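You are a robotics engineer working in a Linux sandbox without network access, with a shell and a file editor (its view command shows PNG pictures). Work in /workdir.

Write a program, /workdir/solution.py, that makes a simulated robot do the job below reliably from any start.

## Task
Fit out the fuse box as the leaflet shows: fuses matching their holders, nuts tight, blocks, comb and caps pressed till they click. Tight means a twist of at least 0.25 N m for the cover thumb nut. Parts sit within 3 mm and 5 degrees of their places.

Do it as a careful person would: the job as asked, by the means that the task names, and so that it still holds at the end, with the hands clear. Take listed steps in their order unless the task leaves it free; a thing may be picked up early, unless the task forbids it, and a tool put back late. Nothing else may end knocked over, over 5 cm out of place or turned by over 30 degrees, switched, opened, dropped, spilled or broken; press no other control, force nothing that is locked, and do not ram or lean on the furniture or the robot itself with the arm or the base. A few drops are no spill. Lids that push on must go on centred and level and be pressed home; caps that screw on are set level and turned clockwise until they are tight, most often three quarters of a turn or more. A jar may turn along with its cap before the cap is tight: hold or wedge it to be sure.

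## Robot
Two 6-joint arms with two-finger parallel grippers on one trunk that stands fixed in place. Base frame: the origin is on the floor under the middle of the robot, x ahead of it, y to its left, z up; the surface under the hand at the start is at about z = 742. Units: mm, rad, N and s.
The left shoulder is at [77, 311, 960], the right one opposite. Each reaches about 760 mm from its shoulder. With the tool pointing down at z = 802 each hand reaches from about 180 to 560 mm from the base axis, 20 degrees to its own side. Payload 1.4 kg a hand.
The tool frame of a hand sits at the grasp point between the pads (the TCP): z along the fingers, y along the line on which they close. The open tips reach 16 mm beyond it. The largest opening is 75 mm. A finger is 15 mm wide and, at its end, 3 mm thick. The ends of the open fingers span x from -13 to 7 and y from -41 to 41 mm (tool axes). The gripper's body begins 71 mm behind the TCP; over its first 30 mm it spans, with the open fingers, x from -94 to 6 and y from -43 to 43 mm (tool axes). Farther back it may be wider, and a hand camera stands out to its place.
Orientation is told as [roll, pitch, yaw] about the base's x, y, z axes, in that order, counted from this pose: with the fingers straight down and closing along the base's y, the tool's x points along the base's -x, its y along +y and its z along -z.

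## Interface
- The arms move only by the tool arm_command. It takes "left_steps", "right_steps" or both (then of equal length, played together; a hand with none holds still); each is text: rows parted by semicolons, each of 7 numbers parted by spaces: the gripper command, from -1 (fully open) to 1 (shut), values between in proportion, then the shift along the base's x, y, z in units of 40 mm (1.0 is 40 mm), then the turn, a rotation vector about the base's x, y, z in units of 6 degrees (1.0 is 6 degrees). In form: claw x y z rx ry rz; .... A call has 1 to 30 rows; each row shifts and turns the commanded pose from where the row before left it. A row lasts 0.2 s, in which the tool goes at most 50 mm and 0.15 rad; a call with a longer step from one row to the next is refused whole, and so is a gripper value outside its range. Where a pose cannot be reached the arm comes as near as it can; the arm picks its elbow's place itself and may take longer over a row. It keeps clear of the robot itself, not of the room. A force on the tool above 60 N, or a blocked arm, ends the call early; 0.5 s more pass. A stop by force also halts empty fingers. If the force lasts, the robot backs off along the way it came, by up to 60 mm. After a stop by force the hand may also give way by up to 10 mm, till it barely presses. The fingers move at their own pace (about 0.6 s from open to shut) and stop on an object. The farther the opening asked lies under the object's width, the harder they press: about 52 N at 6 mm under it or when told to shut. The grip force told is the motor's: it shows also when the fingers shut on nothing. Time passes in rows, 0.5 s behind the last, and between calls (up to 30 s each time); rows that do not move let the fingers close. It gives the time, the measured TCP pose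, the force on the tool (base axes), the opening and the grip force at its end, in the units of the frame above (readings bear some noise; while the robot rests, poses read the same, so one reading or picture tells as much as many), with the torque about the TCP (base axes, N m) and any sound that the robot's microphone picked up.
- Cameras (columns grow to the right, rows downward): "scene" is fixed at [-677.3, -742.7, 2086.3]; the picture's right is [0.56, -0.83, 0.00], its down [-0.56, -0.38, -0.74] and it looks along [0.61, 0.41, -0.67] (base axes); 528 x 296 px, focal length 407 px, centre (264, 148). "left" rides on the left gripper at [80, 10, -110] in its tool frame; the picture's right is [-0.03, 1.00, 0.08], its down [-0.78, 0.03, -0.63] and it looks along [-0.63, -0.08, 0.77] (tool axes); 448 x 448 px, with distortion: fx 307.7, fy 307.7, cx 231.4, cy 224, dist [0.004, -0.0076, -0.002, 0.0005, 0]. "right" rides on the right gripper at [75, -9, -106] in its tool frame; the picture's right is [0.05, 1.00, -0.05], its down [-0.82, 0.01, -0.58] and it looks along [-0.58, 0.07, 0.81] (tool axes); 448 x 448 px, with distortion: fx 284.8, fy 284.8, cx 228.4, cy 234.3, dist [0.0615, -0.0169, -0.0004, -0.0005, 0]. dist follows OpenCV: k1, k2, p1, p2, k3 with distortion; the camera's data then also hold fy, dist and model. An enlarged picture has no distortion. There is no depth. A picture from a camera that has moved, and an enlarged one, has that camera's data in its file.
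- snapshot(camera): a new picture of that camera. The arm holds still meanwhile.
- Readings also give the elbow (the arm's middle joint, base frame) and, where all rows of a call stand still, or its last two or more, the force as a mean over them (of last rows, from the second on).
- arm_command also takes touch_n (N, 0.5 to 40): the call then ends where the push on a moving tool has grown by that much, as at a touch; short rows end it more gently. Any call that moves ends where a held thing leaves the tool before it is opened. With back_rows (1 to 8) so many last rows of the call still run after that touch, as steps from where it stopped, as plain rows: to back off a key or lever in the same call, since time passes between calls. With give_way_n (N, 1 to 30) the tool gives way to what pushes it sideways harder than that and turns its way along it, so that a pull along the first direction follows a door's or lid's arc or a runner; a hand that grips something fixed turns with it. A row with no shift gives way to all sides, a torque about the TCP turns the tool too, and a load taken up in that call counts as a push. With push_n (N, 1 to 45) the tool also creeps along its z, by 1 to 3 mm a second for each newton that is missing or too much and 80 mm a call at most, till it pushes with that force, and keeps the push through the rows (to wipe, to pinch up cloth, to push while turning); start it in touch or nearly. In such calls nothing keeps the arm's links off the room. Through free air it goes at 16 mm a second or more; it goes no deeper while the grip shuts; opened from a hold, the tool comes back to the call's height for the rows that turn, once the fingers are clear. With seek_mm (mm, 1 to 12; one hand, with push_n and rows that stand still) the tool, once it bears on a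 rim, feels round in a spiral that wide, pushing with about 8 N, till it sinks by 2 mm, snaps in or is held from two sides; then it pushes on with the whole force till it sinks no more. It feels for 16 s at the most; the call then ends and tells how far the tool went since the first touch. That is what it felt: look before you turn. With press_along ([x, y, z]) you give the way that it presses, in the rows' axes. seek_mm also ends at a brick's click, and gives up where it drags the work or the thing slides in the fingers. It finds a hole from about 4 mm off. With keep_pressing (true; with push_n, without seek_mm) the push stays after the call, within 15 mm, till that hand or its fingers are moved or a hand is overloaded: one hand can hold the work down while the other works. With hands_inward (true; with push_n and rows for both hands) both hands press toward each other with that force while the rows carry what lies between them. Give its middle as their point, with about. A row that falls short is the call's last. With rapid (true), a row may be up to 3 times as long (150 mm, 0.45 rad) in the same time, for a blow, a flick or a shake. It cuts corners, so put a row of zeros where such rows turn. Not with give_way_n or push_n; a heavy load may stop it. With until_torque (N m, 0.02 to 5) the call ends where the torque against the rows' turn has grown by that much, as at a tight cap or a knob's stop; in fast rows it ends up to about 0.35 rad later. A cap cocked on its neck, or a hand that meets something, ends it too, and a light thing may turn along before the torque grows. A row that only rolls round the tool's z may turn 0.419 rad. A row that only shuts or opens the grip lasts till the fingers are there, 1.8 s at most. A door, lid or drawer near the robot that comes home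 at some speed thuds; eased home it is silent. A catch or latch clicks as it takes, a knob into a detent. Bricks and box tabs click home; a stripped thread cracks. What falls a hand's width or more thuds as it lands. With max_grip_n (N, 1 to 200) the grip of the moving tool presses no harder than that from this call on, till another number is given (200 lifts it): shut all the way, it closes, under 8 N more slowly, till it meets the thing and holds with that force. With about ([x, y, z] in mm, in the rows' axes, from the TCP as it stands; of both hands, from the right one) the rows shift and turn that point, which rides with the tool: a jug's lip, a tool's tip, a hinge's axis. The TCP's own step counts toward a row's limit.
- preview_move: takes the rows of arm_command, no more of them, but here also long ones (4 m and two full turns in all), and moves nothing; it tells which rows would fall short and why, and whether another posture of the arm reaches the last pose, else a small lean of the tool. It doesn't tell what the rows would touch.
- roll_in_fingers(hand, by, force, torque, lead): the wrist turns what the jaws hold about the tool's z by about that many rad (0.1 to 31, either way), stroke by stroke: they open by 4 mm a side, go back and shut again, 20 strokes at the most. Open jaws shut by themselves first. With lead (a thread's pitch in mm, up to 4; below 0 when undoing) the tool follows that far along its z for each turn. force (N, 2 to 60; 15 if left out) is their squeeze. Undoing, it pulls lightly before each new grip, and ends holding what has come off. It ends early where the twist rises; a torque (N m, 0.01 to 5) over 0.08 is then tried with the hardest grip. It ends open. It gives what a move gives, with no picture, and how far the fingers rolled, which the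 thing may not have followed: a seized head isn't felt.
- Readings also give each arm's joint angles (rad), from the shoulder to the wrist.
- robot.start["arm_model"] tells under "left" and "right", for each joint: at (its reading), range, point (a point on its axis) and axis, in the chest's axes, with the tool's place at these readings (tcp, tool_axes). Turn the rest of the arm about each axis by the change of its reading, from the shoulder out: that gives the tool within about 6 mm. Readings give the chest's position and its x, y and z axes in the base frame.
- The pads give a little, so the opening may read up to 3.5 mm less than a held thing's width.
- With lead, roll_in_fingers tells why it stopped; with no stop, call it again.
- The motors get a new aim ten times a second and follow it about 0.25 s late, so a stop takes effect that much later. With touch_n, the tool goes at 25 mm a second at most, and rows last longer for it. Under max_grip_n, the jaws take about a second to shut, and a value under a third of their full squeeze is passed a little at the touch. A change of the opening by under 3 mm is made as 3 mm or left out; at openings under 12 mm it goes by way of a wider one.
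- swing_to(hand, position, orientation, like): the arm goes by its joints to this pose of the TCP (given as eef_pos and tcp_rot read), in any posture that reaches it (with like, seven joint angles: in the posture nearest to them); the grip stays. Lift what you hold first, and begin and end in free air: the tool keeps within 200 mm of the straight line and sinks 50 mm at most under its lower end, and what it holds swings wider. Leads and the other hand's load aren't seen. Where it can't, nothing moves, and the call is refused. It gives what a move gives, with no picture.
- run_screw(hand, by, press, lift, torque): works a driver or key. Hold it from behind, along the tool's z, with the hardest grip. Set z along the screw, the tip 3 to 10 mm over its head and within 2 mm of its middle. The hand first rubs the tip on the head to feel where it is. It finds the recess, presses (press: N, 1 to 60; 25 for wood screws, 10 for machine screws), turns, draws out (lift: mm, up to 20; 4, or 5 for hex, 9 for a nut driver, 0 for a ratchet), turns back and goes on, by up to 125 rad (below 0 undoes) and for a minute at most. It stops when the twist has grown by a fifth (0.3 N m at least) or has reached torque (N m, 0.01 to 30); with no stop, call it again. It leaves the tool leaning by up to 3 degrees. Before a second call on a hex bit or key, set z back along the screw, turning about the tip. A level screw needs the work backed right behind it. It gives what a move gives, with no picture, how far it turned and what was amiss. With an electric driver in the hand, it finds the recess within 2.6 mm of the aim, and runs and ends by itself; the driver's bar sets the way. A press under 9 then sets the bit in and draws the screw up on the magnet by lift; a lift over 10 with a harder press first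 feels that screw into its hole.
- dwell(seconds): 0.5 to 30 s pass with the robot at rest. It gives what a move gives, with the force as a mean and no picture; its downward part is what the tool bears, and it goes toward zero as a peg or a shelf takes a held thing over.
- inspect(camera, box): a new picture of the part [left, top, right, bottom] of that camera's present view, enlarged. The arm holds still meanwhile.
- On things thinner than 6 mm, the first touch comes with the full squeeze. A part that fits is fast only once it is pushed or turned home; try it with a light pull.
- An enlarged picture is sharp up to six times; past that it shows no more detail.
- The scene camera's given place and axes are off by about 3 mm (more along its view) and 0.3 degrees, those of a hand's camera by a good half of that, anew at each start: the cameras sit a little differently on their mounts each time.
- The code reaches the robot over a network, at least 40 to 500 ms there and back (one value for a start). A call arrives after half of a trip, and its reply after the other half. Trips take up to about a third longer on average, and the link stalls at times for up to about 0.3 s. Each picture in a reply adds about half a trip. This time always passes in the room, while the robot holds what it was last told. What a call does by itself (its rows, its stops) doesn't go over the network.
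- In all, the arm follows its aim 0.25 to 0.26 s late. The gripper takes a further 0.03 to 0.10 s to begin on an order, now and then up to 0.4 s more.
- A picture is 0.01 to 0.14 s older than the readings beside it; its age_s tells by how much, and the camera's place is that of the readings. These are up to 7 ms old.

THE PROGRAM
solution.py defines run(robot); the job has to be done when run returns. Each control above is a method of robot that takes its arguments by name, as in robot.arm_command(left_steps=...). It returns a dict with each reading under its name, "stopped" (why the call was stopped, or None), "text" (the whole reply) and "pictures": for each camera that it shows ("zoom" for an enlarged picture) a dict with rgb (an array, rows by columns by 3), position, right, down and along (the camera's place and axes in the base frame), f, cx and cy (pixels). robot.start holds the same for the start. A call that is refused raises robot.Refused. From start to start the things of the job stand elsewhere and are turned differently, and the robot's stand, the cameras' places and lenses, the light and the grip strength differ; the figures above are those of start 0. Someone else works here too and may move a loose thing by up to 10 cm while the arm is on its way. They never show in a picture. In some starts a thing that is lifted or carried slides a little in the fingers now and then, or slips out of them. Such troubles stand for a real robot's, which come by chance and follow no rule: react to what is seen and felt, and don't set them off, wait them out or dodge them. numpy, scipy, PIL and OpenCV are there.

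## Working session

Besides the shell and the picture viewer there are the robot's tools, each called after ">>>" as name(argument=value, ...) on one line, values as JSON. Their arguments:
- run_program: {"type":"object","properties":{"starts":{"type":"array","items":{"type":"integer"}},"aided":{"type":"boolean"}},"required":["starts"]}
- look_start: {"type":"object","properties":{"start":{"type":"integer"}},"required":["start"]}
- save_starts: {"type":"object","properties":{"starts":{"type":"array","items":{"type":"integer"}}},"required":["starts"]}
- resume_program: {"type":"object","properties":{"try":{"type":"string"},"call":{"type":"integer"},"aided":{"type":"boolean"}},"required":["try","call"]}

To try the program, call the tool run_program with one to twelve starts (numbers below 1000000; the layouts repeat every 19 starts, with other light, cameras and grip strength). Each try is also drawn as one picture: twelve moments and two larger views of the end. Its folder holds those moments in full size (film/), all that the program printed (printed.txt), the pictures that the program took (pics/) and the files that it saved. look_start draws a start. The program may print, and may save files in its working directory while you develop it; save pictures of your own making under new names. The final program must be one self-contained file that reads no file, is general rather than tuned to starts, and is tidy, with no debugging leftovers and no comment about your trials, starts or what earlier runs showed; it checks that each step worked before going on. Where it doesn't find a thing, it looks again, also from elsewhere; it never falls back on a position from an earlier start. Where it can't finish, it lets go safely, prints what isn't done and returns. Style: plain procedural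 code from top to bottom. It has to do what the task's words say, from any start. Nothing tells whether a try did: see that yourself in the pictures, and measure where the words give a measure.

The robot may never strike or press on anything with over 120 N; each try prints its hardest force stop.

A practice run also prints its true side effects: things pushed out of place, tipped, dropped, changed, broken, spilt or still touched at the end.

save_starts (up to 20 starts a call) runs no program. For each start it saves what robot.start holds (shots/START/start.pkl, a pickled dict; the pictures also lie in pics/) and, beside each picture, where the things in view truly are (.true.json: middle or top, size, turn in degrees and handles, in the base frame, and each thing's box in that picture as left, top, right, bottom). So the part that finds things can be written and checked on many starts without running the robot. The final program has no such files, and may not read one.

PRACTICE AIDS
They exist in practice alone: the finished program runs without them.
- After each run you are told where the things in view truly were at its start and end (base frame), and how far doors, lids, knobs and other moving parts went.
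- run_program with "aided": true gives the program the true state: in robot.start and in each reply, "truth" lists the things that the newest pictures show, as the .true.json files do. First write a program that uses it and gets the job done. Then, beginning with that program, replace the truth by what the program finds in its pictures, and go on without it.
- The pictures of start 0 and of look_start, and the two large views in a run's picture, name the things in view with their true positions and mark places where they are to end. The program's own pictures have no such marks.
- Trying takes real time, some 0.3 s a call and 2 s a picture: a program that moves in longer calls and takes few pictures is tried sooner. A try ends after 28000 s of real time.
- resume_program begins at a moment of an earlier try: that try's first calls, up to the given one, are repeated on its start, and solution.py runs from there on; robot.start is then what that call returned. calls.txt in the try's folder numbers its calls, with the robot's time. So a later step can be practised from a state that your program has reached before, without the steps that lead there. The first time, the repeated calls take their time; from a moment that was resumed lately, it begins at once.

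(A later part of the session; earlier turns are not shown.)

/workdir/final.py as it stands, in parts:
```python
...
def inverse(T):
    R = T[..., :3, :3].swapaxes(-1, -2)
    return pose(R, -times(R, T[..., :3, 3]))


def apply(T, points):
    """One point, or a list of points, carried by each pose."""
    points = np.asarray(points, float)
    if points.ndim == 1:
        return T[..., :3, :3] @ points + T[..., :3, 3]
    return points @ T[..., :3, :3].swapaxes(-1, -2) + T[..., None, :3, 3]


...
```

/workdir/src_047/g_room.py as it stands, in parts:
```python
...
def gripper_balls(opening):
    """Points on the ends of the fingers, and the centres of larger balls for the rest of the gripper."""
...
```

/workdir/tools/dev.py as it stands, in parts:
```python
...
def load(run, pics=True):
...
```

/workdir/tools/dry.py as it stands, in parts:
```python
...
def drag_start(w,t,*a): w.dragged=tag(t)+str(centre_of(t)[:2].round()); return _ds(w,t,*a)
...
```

```bash
cd /workdir && cat src/k_mount.py
```

```text
# ---------------------------------------------------------------------------
# Seating a part, with the other hand's camera watching from the side
# ---------------------------------------------------------------------------
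# A part that sinks to within this height of its seat under a light push has found its way in
ENTERED = {"isolator": 6.5, "holder": 6.5, "comb": 7, "cover": 3, "nut": 7.5, "fuse": 14, "cap": 10}
# After each look: how far aside, and towards where (degrees), a part that bears on the rim of its seat is tried next
PECKS = ((1.2, (0, 120, 240)), (1.2, (60, 180, 300)), (2.1, (30, 150, 270)), (2.1, (90, 210, 330)))
STROKE_STEP = 7.5 * DEG


def assembly(world):
    """The box and all that is seated in it, as the solids of one body. The cover has play, so it counts for less."""
    return solids_of(world.box) + [solid(apply(t.seat, s.corners), s.paint, s.trust * (0.3 if t.kind == "cover" else 1))
                                   for t in world.things if t.seat is not None for s in solids_of(t)]


def note_box(world, T):
    world.box.T = laid_flat(world, world.box, T)
    for thing in world.things:
        if thing.seat is not None:
            thing.T = world.box.T @ thing.seat


def find_box(world):
    """See where the box stands, though it may have been moved by a hand's width."""
    box, arm, solids = world.box, nearest_arm(world, centre_of(world.box)), assembly(world)
    moves = np.array(list(itertools.product(range(-120, 121, 12), range(-120, 121, 12), [0], range(-35, 36, 7))))
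    poses, probes = box.T @ pose(rot(EZ, moves[:, 3] * DEG), moves[:, :3]), probes_on(solids, np.eye(4))
    for direction in ((-0.6, 0, 1), (-0.6, SIDE[arm.hand], 1), (-1.5, 0, 1)):
        look_from(world, arm, [centre_of(box)], direction, 360, box)
        look = with_tints([picture(world, arm)])
        guesses = [box.T, *poses[np.argsort(-colour_scores(look[0], probes, poses)[0])[:8]]]
        fits = [fit_edges(look, solids, T, bodies_of(world, box), (0.1, 0.1, 5, 15, 15, 0.5), (12, 6, 3, 2)) for T in guesses]
        best = max(fits, key=lambda fit: fit.support)
        log(box, 'found', best.support, difference(box.T, best.T)[2:] / (DEG, 1, 1, 1), draw=(look, solids, best.T))
        if best.support > 0.5:
            return note_box(world, best.T)
    raise Trouble("not found: box")


def watch(world, arm, thing, seat):
    """Bring the other hand's camera to where it sees the part and its seat from another side than this hand's does."""
    observer = other_arm(world, arm)
    outline = outline_points(thing)
    outline = outline[outline[:, 2] < 15]
    points = np.concatenate([apply(T, outline[::len(outline) // count]) for T, count in ((thing.T, 18), (world.box.T @ seat, 6))])
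    own = unit((true_camera(arm, arm.errors, arm.q)[:3, 3] - points.mean(0)) * (1, 1, thing.kind != "fuse"))

    def dislike(directions):
        return 2 * (directions @ own) ** 2 + 3 * (directions[:, 2] - 0.55) ** 2

    observer.opening = FULL_OPENING
    travel(world, observer, viewpoint(world, observer, points, dislike, 300 if thing.kind == "cover" else 220, thing))


def measure(world, arms, thing, spread):
    """The box's pose and the part's as the first arm has them. Each camera takes its bearings from the box."""
    fixed, solids, points = assembly(world), solids_of(thing), corners_at(thing, thing.T)
    views, boxes = [], []
    for arm in arms:
        wide = close_up(world, arm, corners_at(world.box, world.box.T))
        views.append(close_up(world, arm, [*points, *(points - 15 * EZ)], 20 if thing.kind in ROUND else 15))
        boxes.append(fit_widely([wide, views[-1]], fixed, world.box.T, [(solids, thing.T)], (0.3, 0.3, 0.8, 3, 3, 1.5), (5, 2.5, 1.2)))
        views[-1].camera = boxes[0].T @ inverse(boxes[-1].T) @ wide.camera
        views[-1].hiding = [(fixed, boxes[0].T)]  # dev
    part = max((fit(views, solids, thing.T, [(fixed, boxes[0].T)], spread, reaches, tool_pose(arms[0]))
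                for fit, reaches in ((fit_widely, (5, 2.5, 1.2, 0.8)), (fit_edges, (1.2, 1.2, 0.8)))), key=lambda fit: fit.support)
    if thing.kind in ROUND:
        part.T = part.T @ spin(EZ, -difference(thing.T, part.T)[2])
    log(thing, 'measure', *[b.support for b in boxes], *[difference(world.box.T, b.T)[2:] / (DEG, 1, 1, 1) for b in boxes], part.support, difference(thing.T, part.T) / (DEG, DEG, DEG, 1, 1, 1), draw=(views, solids, part.T))
    if max(box.support for box in boxes) < 0.35:
        raise Trouble("the box is not where it was")
    note_box(world, max(boxes, key=lambda box: box.support * box.seen).T)
    return boxes[0].T, part


def line_up(world, arms, seat, height):
    """Bring the held part this high over its seat, as seen. Returns the tool's pose with the part on the seat."""
    arm, thing = arms[0], arms[0].held
    corners = corners_of(solids_of(thing))
    foot = corners[corners[:, 2] < 12] * (thing.kind not in ROUND)
    for rounds_left in (2, 1, 0):
        box, part = measure(world, arms, thing, IN_HAND_SPREAD)
        part.T = part.T if part.support > 0.48 else thing.T
        arm.grasp = inverse(part.T) @ tool_pose(arm)
        T = box @ seat @ arm.grasp
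        off = apply(part.T, foot) - apply(box @ seat, foot + height * EZ)
        log(thing, 'off', difference(box @ seat, part.T) / (DEG, DEG, DEG, 1, 1, 1), world.settled[-1], true_off(world, thing, seat))
        if length(off * (1, 1, 0.3)).max() < 1.6 and part.T[:3, 2] @ box[:3, 2] > math.cos(2 * DEG) or not rounds_left:
            return T
        settle(world, arm, shift(height * EZ) @ T, 0.8, 5, inverse(arm.grasp)[:3, 3])


def height_over(arm, T):
    return apply(tool_pose(arm), PAD_Z * EZ)[2] - apply(T, PAD_Z * EZ)[2]


def bear_down(world, arm, T, force):
    steer(world, arm, [T], 0.2, force, still=2)


def lower(world, arm, T):
    """Lower the hand towards T till it bears lightly on something. Returns the height that is left."""
    for height in spaced(height_over(arm, T), 0, 5)[1:]:
        steer(world, arm, [shift(height * EZ) @ T], 0.06)
        log(None, 'step', (apply(tool_pose(arm), PAD_Z * EZ) - apply(T, PAD_Z * EZ)) @ world.box.T[:3, :3], height)
        if height_over(arm, T) < height + 2.5:
            arm.bias = arm.bias + 0.4 * (joints_for(arm, shift(height_over(arm, T) * EZ) @ T)[0] - arm.q)
        else:
            bear_down(world, arm, shift(height * EZ) @ T, 3)
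            if height_over(arm, T) > height + 2.5:
                break
    log(arm.held, 'lowered', (apply(tool_pose(arm), PAD_Z * EZ) - apply(T, PAD_Z * EZ)) @ world.box.T[:3, :3], arm.force)
    return height_over(arm, T)


def feel_in(world, arm, T, height, radius, angles):
    """Lower the held part into its seat; as long as it bears on the rim, lift it and try a little aside."""
    thing = arm.held
    for aside in (0 * EX, *(rot(EZ, np.multiply(angles, DEG)) @ (radius * EX))):
        over = shift(aside + height * EZ) @ T
        settle(world, arm, over, 0.5 if thing.kind in ROUND else 0.8, 6, inverse(arm.grasp)[:3, 3])
        log(thing, 'peck', aside @ world.box.T[:3, :3], world.settled[-1], true_off(world, thing, inverse(world.box.T) @ T @ inverse(arm.grasp)))
        if lower(world, arm, shift(aside) @ T) < ENTERED[thing.kind] * world.size or thing.fast:
            return True
        log(thing, 'MISS', true_off(world, thing, inverse(world.box.T) @ T @ inverse(arm.grasp)))
        steer(world, arm, [over])
    return False


def press(world, arm):
    """Push the held part down harder and harder till it clicks."""
    T = tool_pose(arm)
    for force in (10, 18, 26, 34, 41, 47, 52):
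        if not arm.held.fast:
            bear_down(world, arm, T, force)
            log(None, 'press', force, (tool_pose(arm)[:3, 3] - T[:3, 3]) @ world.box.T[:3, :3], arm.force, arm.gap)
    bear_down(world, arm, T, 2)
    return arm.held.fast


def longest_stroke(world, arm, nut):
    """The longest run of poses, clockwise and in the nut's frame, in which this arm can hold the nut."""
    grips = grips_of("nut", nut.size)
    poses = spin(EZ, -STROKE_STEP * np.arange(100)) @ grips.T[(grips.cost == 0) & (grips.T[:, 2, 2] < -0.7), None]
    q, room = joints_for(arm, nut.T @ poses)
    free = (room > 0.1) & (clearance(arm, q, grips.width[0] + 10, surroundings(world, nut)) > 0)
    runs = ndimage.find_objects(ndimage.label(free, np.outer((0, 1, 0), (1, 1, 1)))[0])
    return max((poses[run][0] for run in runs), key=lambda stroke: -stroke[:, 2, 2].sum(), default=[])


def tighten(world, nut, seat):
    """Run a nut down its stud with a grip that slips once it is down, then pull it tight with the hardest grip.
    The hand bears down on the nut meanwhile, which keeps the box from turning along."""
    nut.T = world.box.T @ seat
    arm, stroke = max(((arm, longest_stroke(world, arm, nut)) for arm in world.arms), key=lambda option: len(option[1]))
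    if len(stroke) < 6:
        raise Trouble("no hand has room to turn the nut")
    log(nut, 'stroke', arm.hand, len(stroke) * STROKE_STEP / DEG, math.acos(min(1, -stroke[0, 2, 2])) / DEG)
    arm.opening, twists = 40, [0] * 10
    come_over(world, arm, nut.T @ stroke[0], 20)
    path = measure(world, [arm], nut, [1] * 6)[0] @ seat @ stroke
    settle(world, arm, shift(20 * EZ) @ path[0], 1.2)
    while nut.turns < 14:
        snug = nut.turns > 9 or max(twists[-6:]) > 0.17
        stride, push = (1, 18) if snug else (3, 18) if nut.turns > 4.5 else (11, 10)
        settle(world, arm, path[0], 1.5, 3)
        set_opening(world, arm, 0, max_grip_n=200 if snug else 25)
        if arm.gap < 20:
            break
        for steps in np.array_split(range(len(path)), math.ceil(len(path) / stride)):
            steer(world, arm, path[steps], 1, push, still=2)
            nut.turns += len(steps) * STROKE_STEP / (2 * math.pi)
            twists.append(arm.torque[2])
            nut.fast = snug and (twists[-1] > 0.46 or np.mean(twists[-10:]) > 0.24)
            if nut.fast or not snug and twists[-1] > 0.17:
                break
        log(nut, 'twists', nut.turns, 100 * np.array(twists[-(steps[-1] // stride + 1):]), true_off(world, nut, seat))
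        steer(world, arm, path[steps[-1:]])
        let_go(world, arm, 10)
        if nut.fast:
            withdraw(world, arm)
            return arm
        steer(world, arm, path[steps[-1]::-1], 1)
    nut.turns = 0
    raise Trouble("the nut does not get tight")


def mount(world, arm, seat):
    thing, observer = arm.held, other_arm(world, arm)
    height = STRAIGHT[thing.kind] * world.size
    beside = shift(4 * (thing.kind == "holder") * EX) @ seat
    come_over(world, arm, world.box.T @ beside @ arm.grasp, height)
    box, part = measure(world, [arm], thing, IN_HAND_SPREAD)
    if part.support > 0.55:
        arm.grasp = inverse(part.T) @ tool_pose(arm)
    steer(world, arm, way_up(world, arm, box @ beside @ arm.grasp, height + 6)[:0:-1])
    world.seating = thing
    for radius, angles in PECKS:
        watch(world, arm, thing, seat)
        T = line_up(world, [arm, observer], seat, height)
        if feel_in(world, arm, T, height, radius, angles):
            thing.fast |= thing.kind == "fuse"
            park(world, observer)
            if thing.kind not in CLICKING or press(world, arm):
                break
            steer(world, arm, [shift(height * EZ) @ T])
    else:
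        raise Trouble(f"the {name_of(thing)} does not go home")
    let_go(world, arm, 4 if thing.kind == "comb" else 7)
    thing.T = world.box.T @ seat
    withdraw(world, arm)
    world.seating = None
    if not secure(world, arm, thing, seat):
        raise Trouble(f"the {name_of(thing)} is not on its seat")


def on_seat(world, arm, thing, seat, most_height):
    """Whether a part stands square on its seat, and no higher over it than this. In doubt, look from elsewhere too."""
    best = Record(T=None, support=0.45)
    for direction in (None, (-1, 0, 0.8), (-0.5, SIDE[arm.hand], 0.8)):
        thing.T = world.box.T @ seat @ shift((most_height - 2.5) / 2 * EZ)
        if direction:
            look_from(world, arm, corners_at(thing, thing.T), direction, 220, thing)
        box, part = measure(world, [arm], thing, [2] * 6)
        tilt, off = np.split(difference(box @ seat, part.T), 2)
        if thing.kind in ROUND:
            sight = unit(apply(inverse(box @ seat), true_camera(arm, arm.errors, arm.q)[:3, 3]))
            off -= sight * np.clip(off[:2] @ sight[:2] / (sight[:2] @ sight[:2] + 0.2), -4, 4)
        log(thing, 'SEATED?', part.support, tilt / DEG, off)
        square = length(off[:2]) < 2.7 and off[2] < most_height and length(tilt[:2]) < 5 * DEG
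        if square and part.support > (0.68 if thing.kind == "fuse" and not thing.fast else 0.4):
            return True
        best = max(best, part, key=lambda fit: fit.support)
    thing.T, thing.fast = best.T, False
    return False


def secure(world, arm, thing, seat):
    """Make sure that a part which was let go on its seat is there and fast. Returns False if it has to be fitted anew."""
    if thing.kind == "nut":
        if not thing.turns and not on_seat(world, arm, thing, seat, ENTERED["nut"]):
            return False
        if not thing.fast:
            arm = tighten(world, thing, seat)
        if not on_seat(world, arm, thing, seat, 2.5):
            raise Trouble("the nut is not down on the cover")
    elif not (thing.kind in CLICKING and thing.fast):
        if not on_seat(world, arm, thing, seat, 2.5) or thing.kind in CLICKING:
            return False
    thing.seat = seat
    log(thing, 'DONE', true_off(world, thing, seat))
    note_box(world, world.box.T)
    return True
```

```bash
cd /workdir && diff src_047/l_job.py src/l_job.py; diff src_047/j_hands.py src/j_hands.py; cat v/cks3.txt; cat src/b_shapes.py | head -120
```

```text
60,61c60,61
<             drag(world, arm, start, move + 6 * unit(move), 0, 2 * (np.ptp(outline[:, 2]) < 30))
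<             thing.T, thing.last_seen = None, centre_of(thing) + move
---
>             moved = drag(world, arm, start, move + 6 * unit(move), 0, 2 * (np.ptp(outline[:, 2]) < 30))
>             thing.T, thing.last_seen = None, centre_of(thing) + moved
80c80
<     for legs in range(15):
---
>     for _ in range(15):
110c110
<         points = spaced((0, -51, 28), (0, -33, 28), 4) if way < 0 else spaced((0, -102, 7), (0, -110, 7), 2)
---
>         points = spaced((0, -51, 28), (0, -33, 28), 4) if way < 0 else spaced((0, -102, 11), (0, -110, 11), 2)
116,117c116
<         drag(world, arm, start, move, FULL_OPENING, 0)
<         note_box(world, box.T @ shift(way * EY))
---
>         note_box(world, shift(drag(world, arm, start, move, FULL_OPENING, 0)) @ box.T)
65a66,74
> def reach_down(world, arm, T):
>     """Bring the open fingers to a grip. If that is just over the table, a stretched arm finds the height by touch."""
>     if arm.q[2] < STRETCHED and apply(T, gripper_balls(round(arm.gap))[0])[:, 2].min() < world.table_z + 5:
>         settle(world, arm, shift(4 * EZ) @ T, 1.2, 4)
>         steer(world, arm, [T], 0.1, 1.5)
>     else:
>         settle(world, arm, T, 0.8, 4)
> 
> 
82c91
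<         fit = fit_edges(look, solids_of(thing), thing.T, bodies_of(world, thing), (0.5, 0.5, 1, 4, 4, 2), (6, 3, 1.5, 1))
---
>         fit = fit_widely(look, solids_of(thing), thing.T, bodies_of(world, thing), (0.5, 0.5, 1, 4, 4, 3), (6, 3, 1.5, 1))
84,85c93,94
<         thing.T = fit.T if fit.support > 0.55 else thing.T
<     settle(world, arm, thing.T @ leg.grip, 0.8, 4)
---
>         thing.T = fit.T if fit.support > 0.4 else thing.T
>     reach_down(world, arm, thing.T @ leg.grip)
174c183
<     It ends early if they ride up, before they can slip off under that force."""
---
>     It ends early if they ride up, before they can slip off under that force. Returns the part of the move that was made."""
188a198
>     return max(done @ way - 6, 0) * way
runs/043_start228/ck195.pkl
runs/043_start229/ck199.pkl
runs/043_start230/ck197.pkl
runs/043_start231/ck198.pkl
runs/043_start232/ck199.pkl
runs/043_start233/ck195.pkl
runs/043_start234/ck539.pkl
runs/043_start236/ck199.pkl
runs/043_start240/ck197.pkl
runs/044_start282/ck195.pkl
runs/043_start245/ck197.pkl
runs/043_start256/ck198.pkl
runs/044_start273/ck195.pkl
runs/044_start276/ck195.pkl
runs/044_start277/ck201.pkl
runs/044_start279/ck197.pkl
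runs/044_start280/ck197.pkl
runs/044_start281/ck195.pkl
runs/042_start246/ck198.pkl


# ---------------------------------------------------------------------------
# Shapes: each kind of thing is a list of convex solids, in mm at size 1
# ---------------------------------------------------------------------------
PAINT = {
    "white": (225, 225, 220), "grey": (95, 100, 110), "black": (35, 35, 38), "steel": (170, 170, 175),
    "blue": (35, 75, 180), "red": (195, 35, 40), "green": (45, 140, 60), "yellow": (235, 195, 45),
    "orange": (215, 85, 35), "copper": (215, 130, 75), "board": (185, 135, 100), "pine": (240, 205, 160),
    "table": (100, 85, 75), "paper": (220, 220, 220), "gloss": (75, 78, 85),
}


def solid(corners, paint, trust=1.0):
    """A convex solid: its planes, and its edges with the two planes that meet in each."""
    corners = np.asarray(corners, float)
    hull = ConvexHull(corners)
    first, plane_of = np.unique(hull.equations.round(4) + 0.0, axis=0, return_index=True, return_inverse=True)[1:]
    planes, edges = hull.equations[first], []
    for i, neighbours in enumerate(hull.neighbors):
        for j in neighbours:
            if plane_of[i] < plane_of[j]:
                ends = corners[np.intersect1d(hull.simplices[i], hull.simplices[j])]
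                edges.append([ends[0], ends[1], planes[plane_of[i], :3], planes[plane_of[j], :3]])
    middle = (corners.min(0) + corners.max(0)) / 2
    return Record(corners=corners, planes=planes, edges=np.array(edges), paint=paint, trust=trust,
                  middle=middle, radius=np.linalg.norm(corners - middle, axis=1).max())


def cuboid(x, y, z, paint, trust=1.0, bevel=0.0):
    """A box. A range given as one number runs from its negative to it."""
    spans = np.array([(-v, v) if np.isscalar(v) else sorted(v) for v in (x, y, z)], float)
    insets = [bevel * (1 - axis) for axis in np.eye(3)] if bevel else [np.zeros(3)]
    corners = [c for inset in insets for c in itertools.product(*(spans + np.outer(inset, (1, -1))))]
    return solid(corners, paint, trust)


def turned(x, y, profile, paint, trust=1.0, sides=15):
    """A solid of revolution about z through (x, y), from its (radius, height) pairs."""
    angles = np.arange(sides) * 2 * math.pi / sides
    swell = 1 + (math.pi / sides) ** 2 / 4
    return solid([(x + swell * r * math.cos(a), y + swell * r * math.sin(a), z) for r, z in profile for a in angles],
                 paint, trust)


def rod(x, y, radius, z, paint, trust=1.0, sides=11):
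    return turned(x, y, [(radius, z[0]), (radius, z[1])], paint, trust, sides)


def mark(x, y, z, paint, trust=1.0):
    return cuboid(x, y, (z - 0.1, z + 0.05), paint, trust)


COLOURS = ("blue", "red", "green", "yellow")
BLOCKS, ROUND, LARGE = ("isolator", "holder"), ("fuse", "cap", "nut"), ("box", "cover", "rack")
CLICKING = ("isolator", "holder", "comb", "cap")
SHOULDER_Z, NOSE_Z, NOSE_Y, TERMINAL_Y = 29.8, 54.0, 22.0, 37.0
FLOOR_Z, RAIL_Z, RIM_Z, STUD_X, STUD_Z = 22.8, 30.0, 44.4, 85.0, 89.3
COVER_Z = 30.75
SLOT_EDGES = np.array([-62.5, -26.1, -4.0, 18.1, 40.2, 62.3])
COMB_PINS = (-48.0, -19.2, 2.9, 24.9, 47.0)


def block_shape(half, paint, top):
    return [cuboid(half, 45, (5.8, SHOULDER_Z), "white"), cuboid(half, NOSE_Y, (SHOULDER_Z, top), paint),
            cuboid(half, (18.2, 45), (0, 5.8), "white", 0.3, 1.1), cuboid(half, (-18.2, -45), (0, 5.8), "white", 0.3, 1.1)]


def box_shape(strips):
    solids = [cuboid(125, 90, (0, 19.6), "board", 0.2, 1.5), cuboid(102, 62, (19.6, FLOOR_Z), "white", 0.5),
              cuboid(68, 17.4, (FLOOR_Z, RAIL_Z), "grey")]
    solids += [mark((x - 6, x + 6), 2.5, RAIL_Z, "black") for x in range(-50, 51, 20)]
    for s in (-1, 1):
        solids += [cuboid((99 * s, 102 * s), 62, (FLOOR_Z, RIM_Z), "white"),
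                   cuboid(99, (59 * s, 62 * s), (FLOOR_Z, RIM_Z), "white"),
                   cuboid((62.6 * s, 68.7 * s), 17.1, (29, 41.8), "grey", 0.5, 1),
                   rod(STUD_X * s, 0, 6, (FLOOR_Z, 72), "white", 0.5), rod(STUD_X * s, 0, 2.4, (72, STUD_Z), "steel", 0.5)]
        solids += [mark((a + 0.8, b - 0.8), (47.7 * s, 56.4 * s), FLOOR_Z, paint)
                   for a, b, paint in zip(SLOT_EDGES, SLOT_EDGES[1:], strips)]
    return solids


def cover_shape():
    plate = (COVER_Z - 3, COVER_Z)
    solids = [cuboid(36.8, (-53.3, -38.4), (COVER_Z - 1, 45.4), "grey", 0.5, 1), mark(35, (-51.9, -39.7), 45.4, "white", 0.5)]
    for s in (-1, 1):
        solids += [cuboid(102, (22.9 * s, 62 * s), plate, "white"), cuboid((62.85 * s, 102 * s), 22.9, plate, "white"),
                   cuboid((99 * s, 102 * s), 62, (0, plate[0]), "white", 0.5),
                   cuboid(99, (59 * s, 62 * s), (0, plate[0]), "white", 0.5),
                   mark((STUD_X * s - 3.25, STUD_X * s + 3.25), 3.25, COVER_Z, "black")]
    return solids


@functools.lru_cache(None)
def shape(kind, colour=None, size=1.0):
    """The solids of a kind of thing, with the origin in the middle of its underside."""
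    if kind == "leaflet":
        return [solid([(x, y, z) for x, z in ((0, 0), (126, 270), (170, 0)) for y in (-215, 215)], "paper")]
    if size != 1:
        return [solid(s.corners * size, s.paint, s.trust) for s in shape(kind, colour)]
    if kind == "box":
        return box_shape(("grey",) + colour if colour else ())
    if kind == "cover":
        return cover_shape()
    if kind == "rack":
        return [cuboid(100, 45, (0, 20), "pine")]
    if kind == "isolator":
        return block_shape(17.8, "grey", 53.5) + [cuboid(13, 4.2, (52.5, 63), "black", 0.1, 1)]
    if kind == "holder":
        return block_shape(10.8, colour, NOSE_Z) + [rod(0, 0, 5.65, (NOSE_Z - 0.1, NOSE_Z + 0.05), "black")]
    if kind == "comb":
        return ([cuboid(54.5, 5, (8.6, 14.5), "orange"), cuboid(12, 4.8, (13.5, 26), "orange", 1, 1)]
                + [turned(x, 0, [(1.2, 0), (2, 3), (2, 8.6)], "copper", 0.5, 7) for x in COMB_PINS])
    if kind == "fuse":
        return [rod(0, 0, 5, (0, 9), "table", 0), rod(0, 0, 4.8, (9, 29), colour, 1, 15),
                rod(0, 0, 5, (29, 37.2), "table", 0, 15), turned(0, 0, [(5, 37.2), (4.2, 38)], "steel")]
    if kind == "cap":
        return [turned(0, 0, [(9.4, 0), (9.4, 17.6), (8, 20), (1, 21)], "black")]
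    return [turned(0, 0, [(11.7, 3.6), (12.1, 4), (12.1, 13.6), (11.7, 14)], "black", 0.7),
            rod(0, 0, 11.6, (6, 14.05), "gloss", 0.7, 15), rod(0, 0, 6.9, (0, 3.6), "black", 0.3),
```

```bash
cd /workdir; grep -n "SLIDE\|TROUBLE\|Trouble" runs/047_start328/log.txt | tail -20 | cut -c1-200; tail -60 runs/047_start328/log.txt | head -5 | cut -c1-200
```

```text
65:295 box SLIDE -144.9 ('left', array([ 0.42, -0.01, -0.91])) 
77:320 box SLIDE -115.2 ('left', array([ 0.26,  0.  , -0.97])) 
89:339 box SLIDE -81.1 ('left', array([ 0.17,  0.  , -0.98])) 
637:1967 box SLIDE 132.9 ('left', array([ 0.42,  0.02, -0.91])) 
651:1994  TROUBLE not found: box @ slide_box find_box 
655:2005  TROUBLE not found: box @ find_box 
659:2016  TROUBLE not found: box @ find_box 
663:2027  TROUBLE not found: box @ find_box 
667:2038  TROUBLE not found: box @ find_box 
671:2049  TROUBLE not found: box @ find_box 
675:2060  TROUBLE not found: box @ find_box 
679:2071  TROUBLE not found: box @ find_box 
683:2082  TROUBLE not found: box @ find_box 
687:2093  TROUBLE not found: box @ do_job persist find_box 
1958  step [0.8 -0.9 10.3] 12.7 
1959  step [-0.7 -0.2 9.2] 8.5 
1960  step [0.6 0.3 4.6] 4.2 
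1961  step [-1.0 -0.6 1.5] .00 
1961 cap lowered [-1.0 -0.6 1.5] [4.1 1.1 0.7] 
```

```bash
cd /workdir && sed -n 637,651p runs/047_start328/log.txt | cut -c1-200; for r in runs/046_start3* runs/047_start3*; do echo $r $(grep "box SLIDE" $r/log.txt | awk '{print $4}' | tr '\n' ' '); done
```

```text
1967 box SLIDE 132.9 ('left', array([ 0.42,  0.02, -0.91])) 
1977  dragged [-1.6 1.7 0.2] [0.3 -0.3 -0.0] [0.2 -0.7 1.2] 
1978  dragged [10.4 -0.7 2.0] [0.3 -0.1 -0.4] [0.4 -1.0 0.2] 
1979  dragged [10.4 0.4 1.5] [2.7 -0.0 -0.8] [-5.3 1.3 3.1] 
1980  dragged [11.3 0.4 1.9] [4.9 0.1 -1.1] [-5.3 -0.7 3.2] 
1981  dragged [12.3 0.9 2.3] [7.1 0.1 -1.6] [-8.6 1.9 2.4] 
1982  dragged [13.4 1.1 2.1] [9.3 0.0 -2.0] [-14.2 1.3 6.0] 
1983  dragged [14.3 1.4 2.1] [11.6 -0.0 -2.4] [-13.9 -1.9 6.3] 
1984  dragged [14.8 1.7 2.5] [13.8 -0.2 -2.9] [-17.3 3.1 6.7] 
1985  dragged [16.1 2.0 3.1] [16.0 -0.4 -3.6] [-15.4 -2.0 5.3] 
1986  dragged [66 -3.7 15.0] [8.3 0.6 -4.0] [-11.7 0.9 4.2] 
1990 box found .28 [5.0 -2.2 -80 0.2] #228
1992 box found .17 [-16.2 -7.3 -97 -0.1] #229
1994 box found .37 [-4.5 1.7 -80 -0.1] #230
1994  TROUBLE not found: box @ slide_box find_box 
runs/046_start304 -91.4 82.0 38.7
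runs/046_start308 -135.6 -91.4 131.7 103.8 75.2 46.8
runs/046_start309 -150.3 -112.2 -66.4
runs/046_start310 -87.0 84.3
runs/046_start311 -62.3 63.6
runs/046_start312 -84.9 91.7
runs/046_start313 -130.5 -84.9 -23.6
runs/046_start314 -53.7 47.3
runs/046_start317 -58.2 50.8
runs/046_start318 -60.3 57.5
runs/046_start319 -72.0 68.8
runs/046_start320 -59.6 55.3
runs/047_start326 -151.3 146.0
runs/047_start327 -130.0 -68.8 126.6 95.8
runs/047_start328 -144.9 -115.2 -81.1 132.9
runs/047_start332 -130.2 -97.9
runs/047_start336 -59.5 57.2
runs/047_start347 -152.5 -127.4 -86.1 -28.2
runs/047_start351 -132.7 -83.0
runs/047_start366 -146.5 -109.0 -33.4 140.2 80.3 37.0
```

```bash
cd /workdir && cat > /tmp/t1.py <<'E'
import sys; sys.path[:0]=['/workdir/tools']
from off import *
import lib
w=pickle.load(open('/tmp/fail.pkl','rb')); box=w.box
print(box.size, box.T.round(2), w.home[:3,3])
way = apply(inverse(box.T), w.home[:3,3])[1]
move = (way + 4 * np.sign(way)) * box.T[:3, 1]
for z in (7,8,9,10,11,12):
  for y in (-98,-102,-106,-110):
    a,s=drag_start(w,box,move,apply(box.T,box.size*np.array([(0,y,z)])),FULL_OPENING)
    print(z,y,a and (a.hand,s[:3,2].round(2),(apply(s,14*EZ)[2]-w.table_z).round(1)))
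print(gripper_balls(75)[0][:12])
E
python3 /tmp/t1.py; grep -n "def height_maps" -A32 src/g_room.py; grep -n "def headroom" -A10 src/g_room.py; grep -n "def spaced" -A5 src/*.py
```

```text
1.0491 [[  0.     1.    -0.   446.  ]
 [ -1.     0.     0.    20.97]
 [  0.     0.     1.   738.77]
 [  0.     0.     0.     1.  ]] [583.09  21.6  738.78]
7 -98 ('left', array([ 0.5 ,  0.  , -0.87]), np.float64(14.9))
7 -102 None
7 -106 None
7 -110 None
8 -98 ('left', array([ 0.5 ,  0.  , -0.87]), np.float64(14.9))
8 -102 None
8 -106 None
8 -110 None
9 -98 ('left', array([ 0.5 ,  0.  , -0.87]), np.float64(14.9))
9 -102 None
9 -106 None
9 -110 None
10 -98 ('left', array([ 0.5 ,  0.  , -0.87]), np.float64(14.9))
10 -102 None
10 -106 None
10 -110 None
11 -98 ('left', array([ 0.5 ,  0.  , -0.87]), np.float64(14.9))
11 -102 None
11 -106 None
11 -110 None
12 -98 ('left', array([ 0.5 ,  0.  , -0.87]), np.float64(14.9))
12 -102 None
12 -106 None
12 -110 None
[[ -5.   -37.5   16.  ]
 [ -5.   -40.5   16.  ]
 [  0.75 -37.5   16.  ]
 [  0.75 -40.5   16.  ]
 [  6.5  -37.5   16.  ]
 [  6.5  -40.5   16.  ]
 [ -5.    37.5   16.  ]
 [ -5.    40.5   16.  ]
 [  0.75  37.5   16.  ]
 [  0.75  40.5   16.  ]
 [  6.5   37.5   16.  ]
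 [  6.5   40.5   16.  ]]
14:def height_maps(floor, bodies):
15-    """For each size of ball: the least height of its centre, in tenths of a mm, over each square mm."""
16-    slabs = []
17-    for solids, T in bodies:
18-        for s in solids:
19-            corners = apply(T, s.corners)
20-            low, high = corners[:, 2].min(), corners[:, 2].max()
21-            if s.paint == "paper":
22-                foot, ridge = corners[corners[:, 2] < low + 50], corners[corners[:, 2] > high - 50]
23-                slabs += [(low + (t + 0.02) * (high - low), (foot[:, None] * (1 - t) + ridge * t).reshape(-1, 3))
24-                          for t in np.arange(0, 1, 0.02)]
25-            else:
26-                slabs.append((high, corners))
27-    maps = {radius: np.full(MAP_SIZE[::-1], 10 * (floor + (TIGHT if radius == EASY else radius)), np.int16)
28-            for radius in (TIGHT, EASY, HAND_BALL, ARM_BALL)}
29-    for top, corners in sorted(slabs, key=lambda slab: slab[0]):
30-        outline = cv2.convexHull((16 * (corners[:, :2] - MAP_CORNER)).astype(np.int32))
31-        for radius, heights in maps.items():
32-            level = int(10 * (top + (TIGHT if radius == EASY else radius)))
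33-            cv2.fillConvexPoly(heights, outline, level, shift=4)
34-            cv2.polylines(heights, [outline], True, level, max(2 * radius - 2, 1), shift=4)
35-    return maps
36-
37-
38-def surroundings(world, but=None, also=()):
39-    return height_maps(world.table_z, [*bodies_of(world, but), *also, (ROBOT_BODY + world.unexplored, np.eye(4))])
40-
41-
42-def headroom(heights, centres):
43-    at = (centres[..., :2] - MAP_CORNER + 0.5).astype(int).clip(0, MAP_SIZE - 1)
44-    return (centres[..., 2] - 0.1 * heights[at[..., 1], at[..., 0]]).min(-1)
45-
46-
42:def headroom(heights, centres):
43-    at = (centres[..., :2] - MAP_CORNER + 0.5).astype(int).clip(0, MAP_SIZE - 1)
44-    return (centres[..., 2] - 0.1 * heights[at[..., 1], at[..., 0]]).min(-1)
45-
46-
47-def spaced(low, high, step):
48-    return np.linspace(low, high, math.ceil(length(np.atleast_1d(np.subtract(high, low))) / step) + 1)
49-
50-
51-def finger_back(z):
52-    """How far a finger reaches along the tool's -x at this level; it tapers to its end."""
src/g_room.py:47:def spaced(low, high, step):
src/g_room.py-48-    return np.linspace(low, high, math.ceil(length(np.atleast_1d(np.subtract(high, low))) / step) + 1)
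src/g_room.py-49-
src/g_room.py-50-
src/g_room.py-51-def finger_back(z):
src/g_room.py-52-    """How far a finger reaches along the tool's -x at this level; it tapers to its end."""
```

```bash
cd /workdir && sed -n 1,13p src/g_room.py; sed -n 47,260p src/g_room.py
```

```text
# ---------------------------------------------------------------------------
# Room to move: height maps of all that stands about, against balls that cover a hand and its arm
# ---------------------------------------------------------------------------
MAP_CORNER, MAP_SIZE = np.array([-200, -1000]), np.array([1300, 2000])
TIGHT, EASY, HAND_BALL, ARM_BALL = 1, 4, 11, 45
ROBOT_BODY = [cuboid((-150, 179), 650, (0, 934), "black"), rod(0, 0, 90, (0, 2000), "black"),
              rod(60, 300, 60, (0, 1010), "black"), rod(60, -300, 60, (0, 1010), "black")]
UNEXPLORED = [cuboid((150, 1100), 900, (0, 860), "black"), cuboid((700, 1100), 900, (0, 1050), "black")]
TUCKED, FOLDED = np.array([[0.0, 1.4, 1.3], [-0.7, 2.0, 1.4]])


def spaced(low, high, step):
    return np.linspace(low, high, math.ceil(length(np.atleast_1d(np.subtract(high, low))) / step) + 1)


def finger_back(z):
    """How far a finger reaches along the tool's -x at this level; it tapers to its end."""
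    return np.interp(z, (-55, -25, 0, 16), (-92, -50, -25, -5))


@functools.lru_cache(None)
def gripper_balls(opening):
    """Points on the ends of the fingers, and the centres of larger balls for the rest of the gripper."""
    def fingers(levels, inset, step):
        return [(x, side * (opening / 2 + y), z) for z in levels for side in (-1, 1)
                for x in spaced(finger_back(z) + inset, 6.5 - inset, step)
                for y in (inset, np.interp(z, (-45, -15, 16), (23, 8.5, 3)) - inset)]

    body = list(itertools.product(spaced(-88, 0, 18), spaced(-37, 37, 19), (-77, -97)))
    return np.array(fingers((16, 12, 7, 1, -6, -14), 0, 7)), np.array(fingers((-25, -39, -53, -66), 6, 17) + body)


def hand_balls(arm, opening):
    tips, body = gripper_balls(round(opening))
    camera = apply(arm.mount, list(itertools.product((-8, 8), (-8, 8), (-18, -2))))
    return tips, np.concatenate([body, camera, spaced(camera.mean(0), (0, 0, -125), 15)])


def arm_balls(arm, q):
    T, points, axes = arm_chain(arm.hand, q)
    elbow, hinge, wrist = np.moveaxis(points[..., 2:5, :], -2, 0)
    return np.stack([*np.linspace(elbow, hinge, 7), (hinge + wrist) / 2, wrist, wrist + 72 * axes[..., 4, :],
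                     apply(T, (-44, 0, -130))], -2)


def arm_cloud(arm):
    """An arm as a searchable cloud of balls of the hand's size."""
    shell = (ARM_BALL - HAND_BALL) * unit(list(itertools.product((-1, 0, 1), repeat=3)))
    hand = apply(tool_pose(arm), np.concatenate(hand_balls(arm, arm.gap)))
    shoulder, elbow = arm_chain(arm.hand, arm.q)[1][1:3]
    balls = np.concatenate([spaced(shoulder, elbow, 30), arm_balls(arm, arm.q)])
    return cKDTree(np.concatenate([hand, elbow + 2.3 * shell, (balls[:, None] + shell).reshape(-1, 3)]))


def outline_points(thing, step=10):
    return np.concatenate([spaced(edge[0], edge[1], step) for s in solids_of(thing) for edge in s.edges[:40]])


def load_of(arm):
    return apply(inverse(arm.grasp), outline_points(arm.held)) if arm.held else None


def clearance(arm, q, opening, maps, tip_ball=TIGHT, cloud=None, load=None):
    """How far (mm) the arm keeps clear of everything at each joint setting. A load is points in the tool's frame."""
    T = true_tool(arm.hand, arm.errors, q)
    tips, body = hand_balls(arm, opening)
    tips = tips if load is None else np.concatenate([tips, load])
    room = np.full(q.shape[:-1], 100.0)
    for centres, radius in ((apply(T, tips), tip_ball), (apply(T, body), HAND_BALL), (arm_balls(arm, q), ARM_BALL)):
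        room = np.minimum(room, headroom(maps[radius], centres))
        if cloud:
            room = np.minimum(room, cloud.query(centres, distance_upper_bound=radius + 45)[0].min(-1) - radius - HAND_BALL)
    return room


def way_to(arm, goal, maps, cloud, detours=0):
    """The stops of a short and clear way to a joint setting, with the arm drawn up and in as far as needed; or None."""
    load, chance = load_of(arm), np.random.default_rng(0)

    def drawn_in(q, share, stray):
        q = np.concatenate([q[:1], FOLDED if share > 1 else q[1:4] + share * (TUCKED - q[1:4]), q[4:]])
        return np.clip(q + chance.normal(0, stray, 6), JOINT_LOW + 0.02, JOINT_HIGH - 0.02)

    def narrowest(stops):
        path = np.concatenate([spaced(a, b, 0.03) for a, b in zip([arm.q] + stops, stops)])
        room = clearance(arm, path, max(arm.gap, arm.opening), maps, HAND_BALL, cloud, load)
        return (room - np.linspace(min(room[0] - 3, 20), min(room[-1] - 3, 20), len(room))).min()

    best = (-12, None)
    for stray, shares in itertools.product([0] + [0.3] * detours, sorted(itertools.product((0, 0.2, 0.5, 1, 2), repeat=2), key=sum)):
        if best[0] < (-4 if stray else 0):
            stops = [drawn_in(q, share, stray) for q, share in zip((arm.q, goal), shares) if share or stray] + [goal]
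            best = max(best, (narrowest(stops), stops), key=lambda way: way[0])
    return best[1]


def travel(world, arm, goal):
    stops = way_to(arm, goal, surroundings(world, arm.held), arm_cloud(other_arm(world, arm)), 10)
    if stops is None:
        raise Trouble(f"the {arm.hand} arm has no clear way")
    arm.bias = 0.0
    play(world, arm, stops, 0.7 if arm.held else 1.0, 2)


def park(world, arm):
    """Take the arm out of the way. Hanging free there, it also shows whether a stop has left its command elsewhere than noted."""
    goal = np.array([1.2 * SIDE[arm.hand], *TUCKED, 0, 0])
    if length(arm.q - goal) > 0.1:
        travel(world, arm, goal)
    if length(difference(*arm_chain(arm.hand, np.array([arm.q, arm.command]))[0]) / np.repeat([1.7 * DEG, 8], 3)) > 1:
        log(None, 'RESYNC', arm.hand, difference(*arm_chain(arm.hand, np.array([arm.q, arm.command]))[0]) / np.repeat([DEG, 1], 3))
        arm.command = arm.q


def strain(room):
    """A cost that grows as the joints come near their limits."""
    return np.where(room > 0.02, 0.03 / np.maximum(room, 0.02), np.inf)


def in_sight(eye, points, bodies):
    """Which of these points the bodies leave in sight of an eye."""
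    depth = cast(points - eye, [(solids, shift(-eye) @ T) for solids, T in bodies])[0]
    return depth > 1 - 2 / length(points - eye)


def viewpoint(world, arm, points, dislike, distance, but=None, roll=None, elbow=None):
    """Joints at which the hand's camera sees these points beyond its fingers, from about this distance.

    Dislike gives a cost for each direction from the points to the camera."""
    other, centre = other_arm(world, arm), points.mean(0)
    grid = np.array([(around, down, twist, distance * factor) for down in np.arange(0, 81, 10) * DEG
                     for around in np.linspace(0, 2 * math.pi, int(1 + 24 * math.sin(down)), endpoint=False)
                     for twist in np.arange(0, 360, 24) * DEG for factor in (1, 1.25, 1.6)])
    cameras = shift(centre) @ spin(EZ, grid[:, 0]) @ spin(EY, math.pi + grid[:, 1]) @ spin(EZ, grid[:, 2])
    cameras = cameras @ shift(-grid[:, 3:] * EZ) @ spin(EX, -0.32)
    q, room = joints_for(arm, cameras @ inverse(arm.mount))
    eyes = cameras[:, :3, 3]
    cost = dislike(unit(eyes - centre)) + grid[:, 3] / distance + strain(room - 0.05)
    cost += 0.05 * length(q - arm.q) if roll is None else 0.6 * np.abs(q[:, 5] - roll)
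    cost += 0 if elbow is None else 8 * np.abs(q[:, 2] - elbow)
    maps, cloud, bodies = surroundings(world), arm_cloud(other), bodies_of(world, but) + [hand_body(other)]
    least, best = np.inf, None
    for batch in np.array_split(np.argsort(cost), 40):
        if cost[batch[0]] < least:
            for k in batch[clearance(arm, q[batch], FULL_OPENING, maps, HAND_BALL, cloud) > 25]:
                total = cost[k] + (cost[k] < least and 3 * (1 - in_sight(eyes[k], points, bodies).mean()))
                if total < least and way_to(arm, q[k], maps, cloud):
                    least, best = total, q[k]
    if best is None:
        raise Trouble(f"the {arm.hand} camera has no place to look from")
    return best


def look_from(world, arm, points, direction, distance, but=None, **posture):
    """With the other arm out of the way, bring the camera to look at these points from about this direction."""
    park(world, other_arm(world, arm))
    arm.opening = FULL_OPENING
    travel(world, arm, viewpoint(world, arm, np.array(points), lambda d: 2 * length(d - unit(direction)), distance, but, **posture))
```

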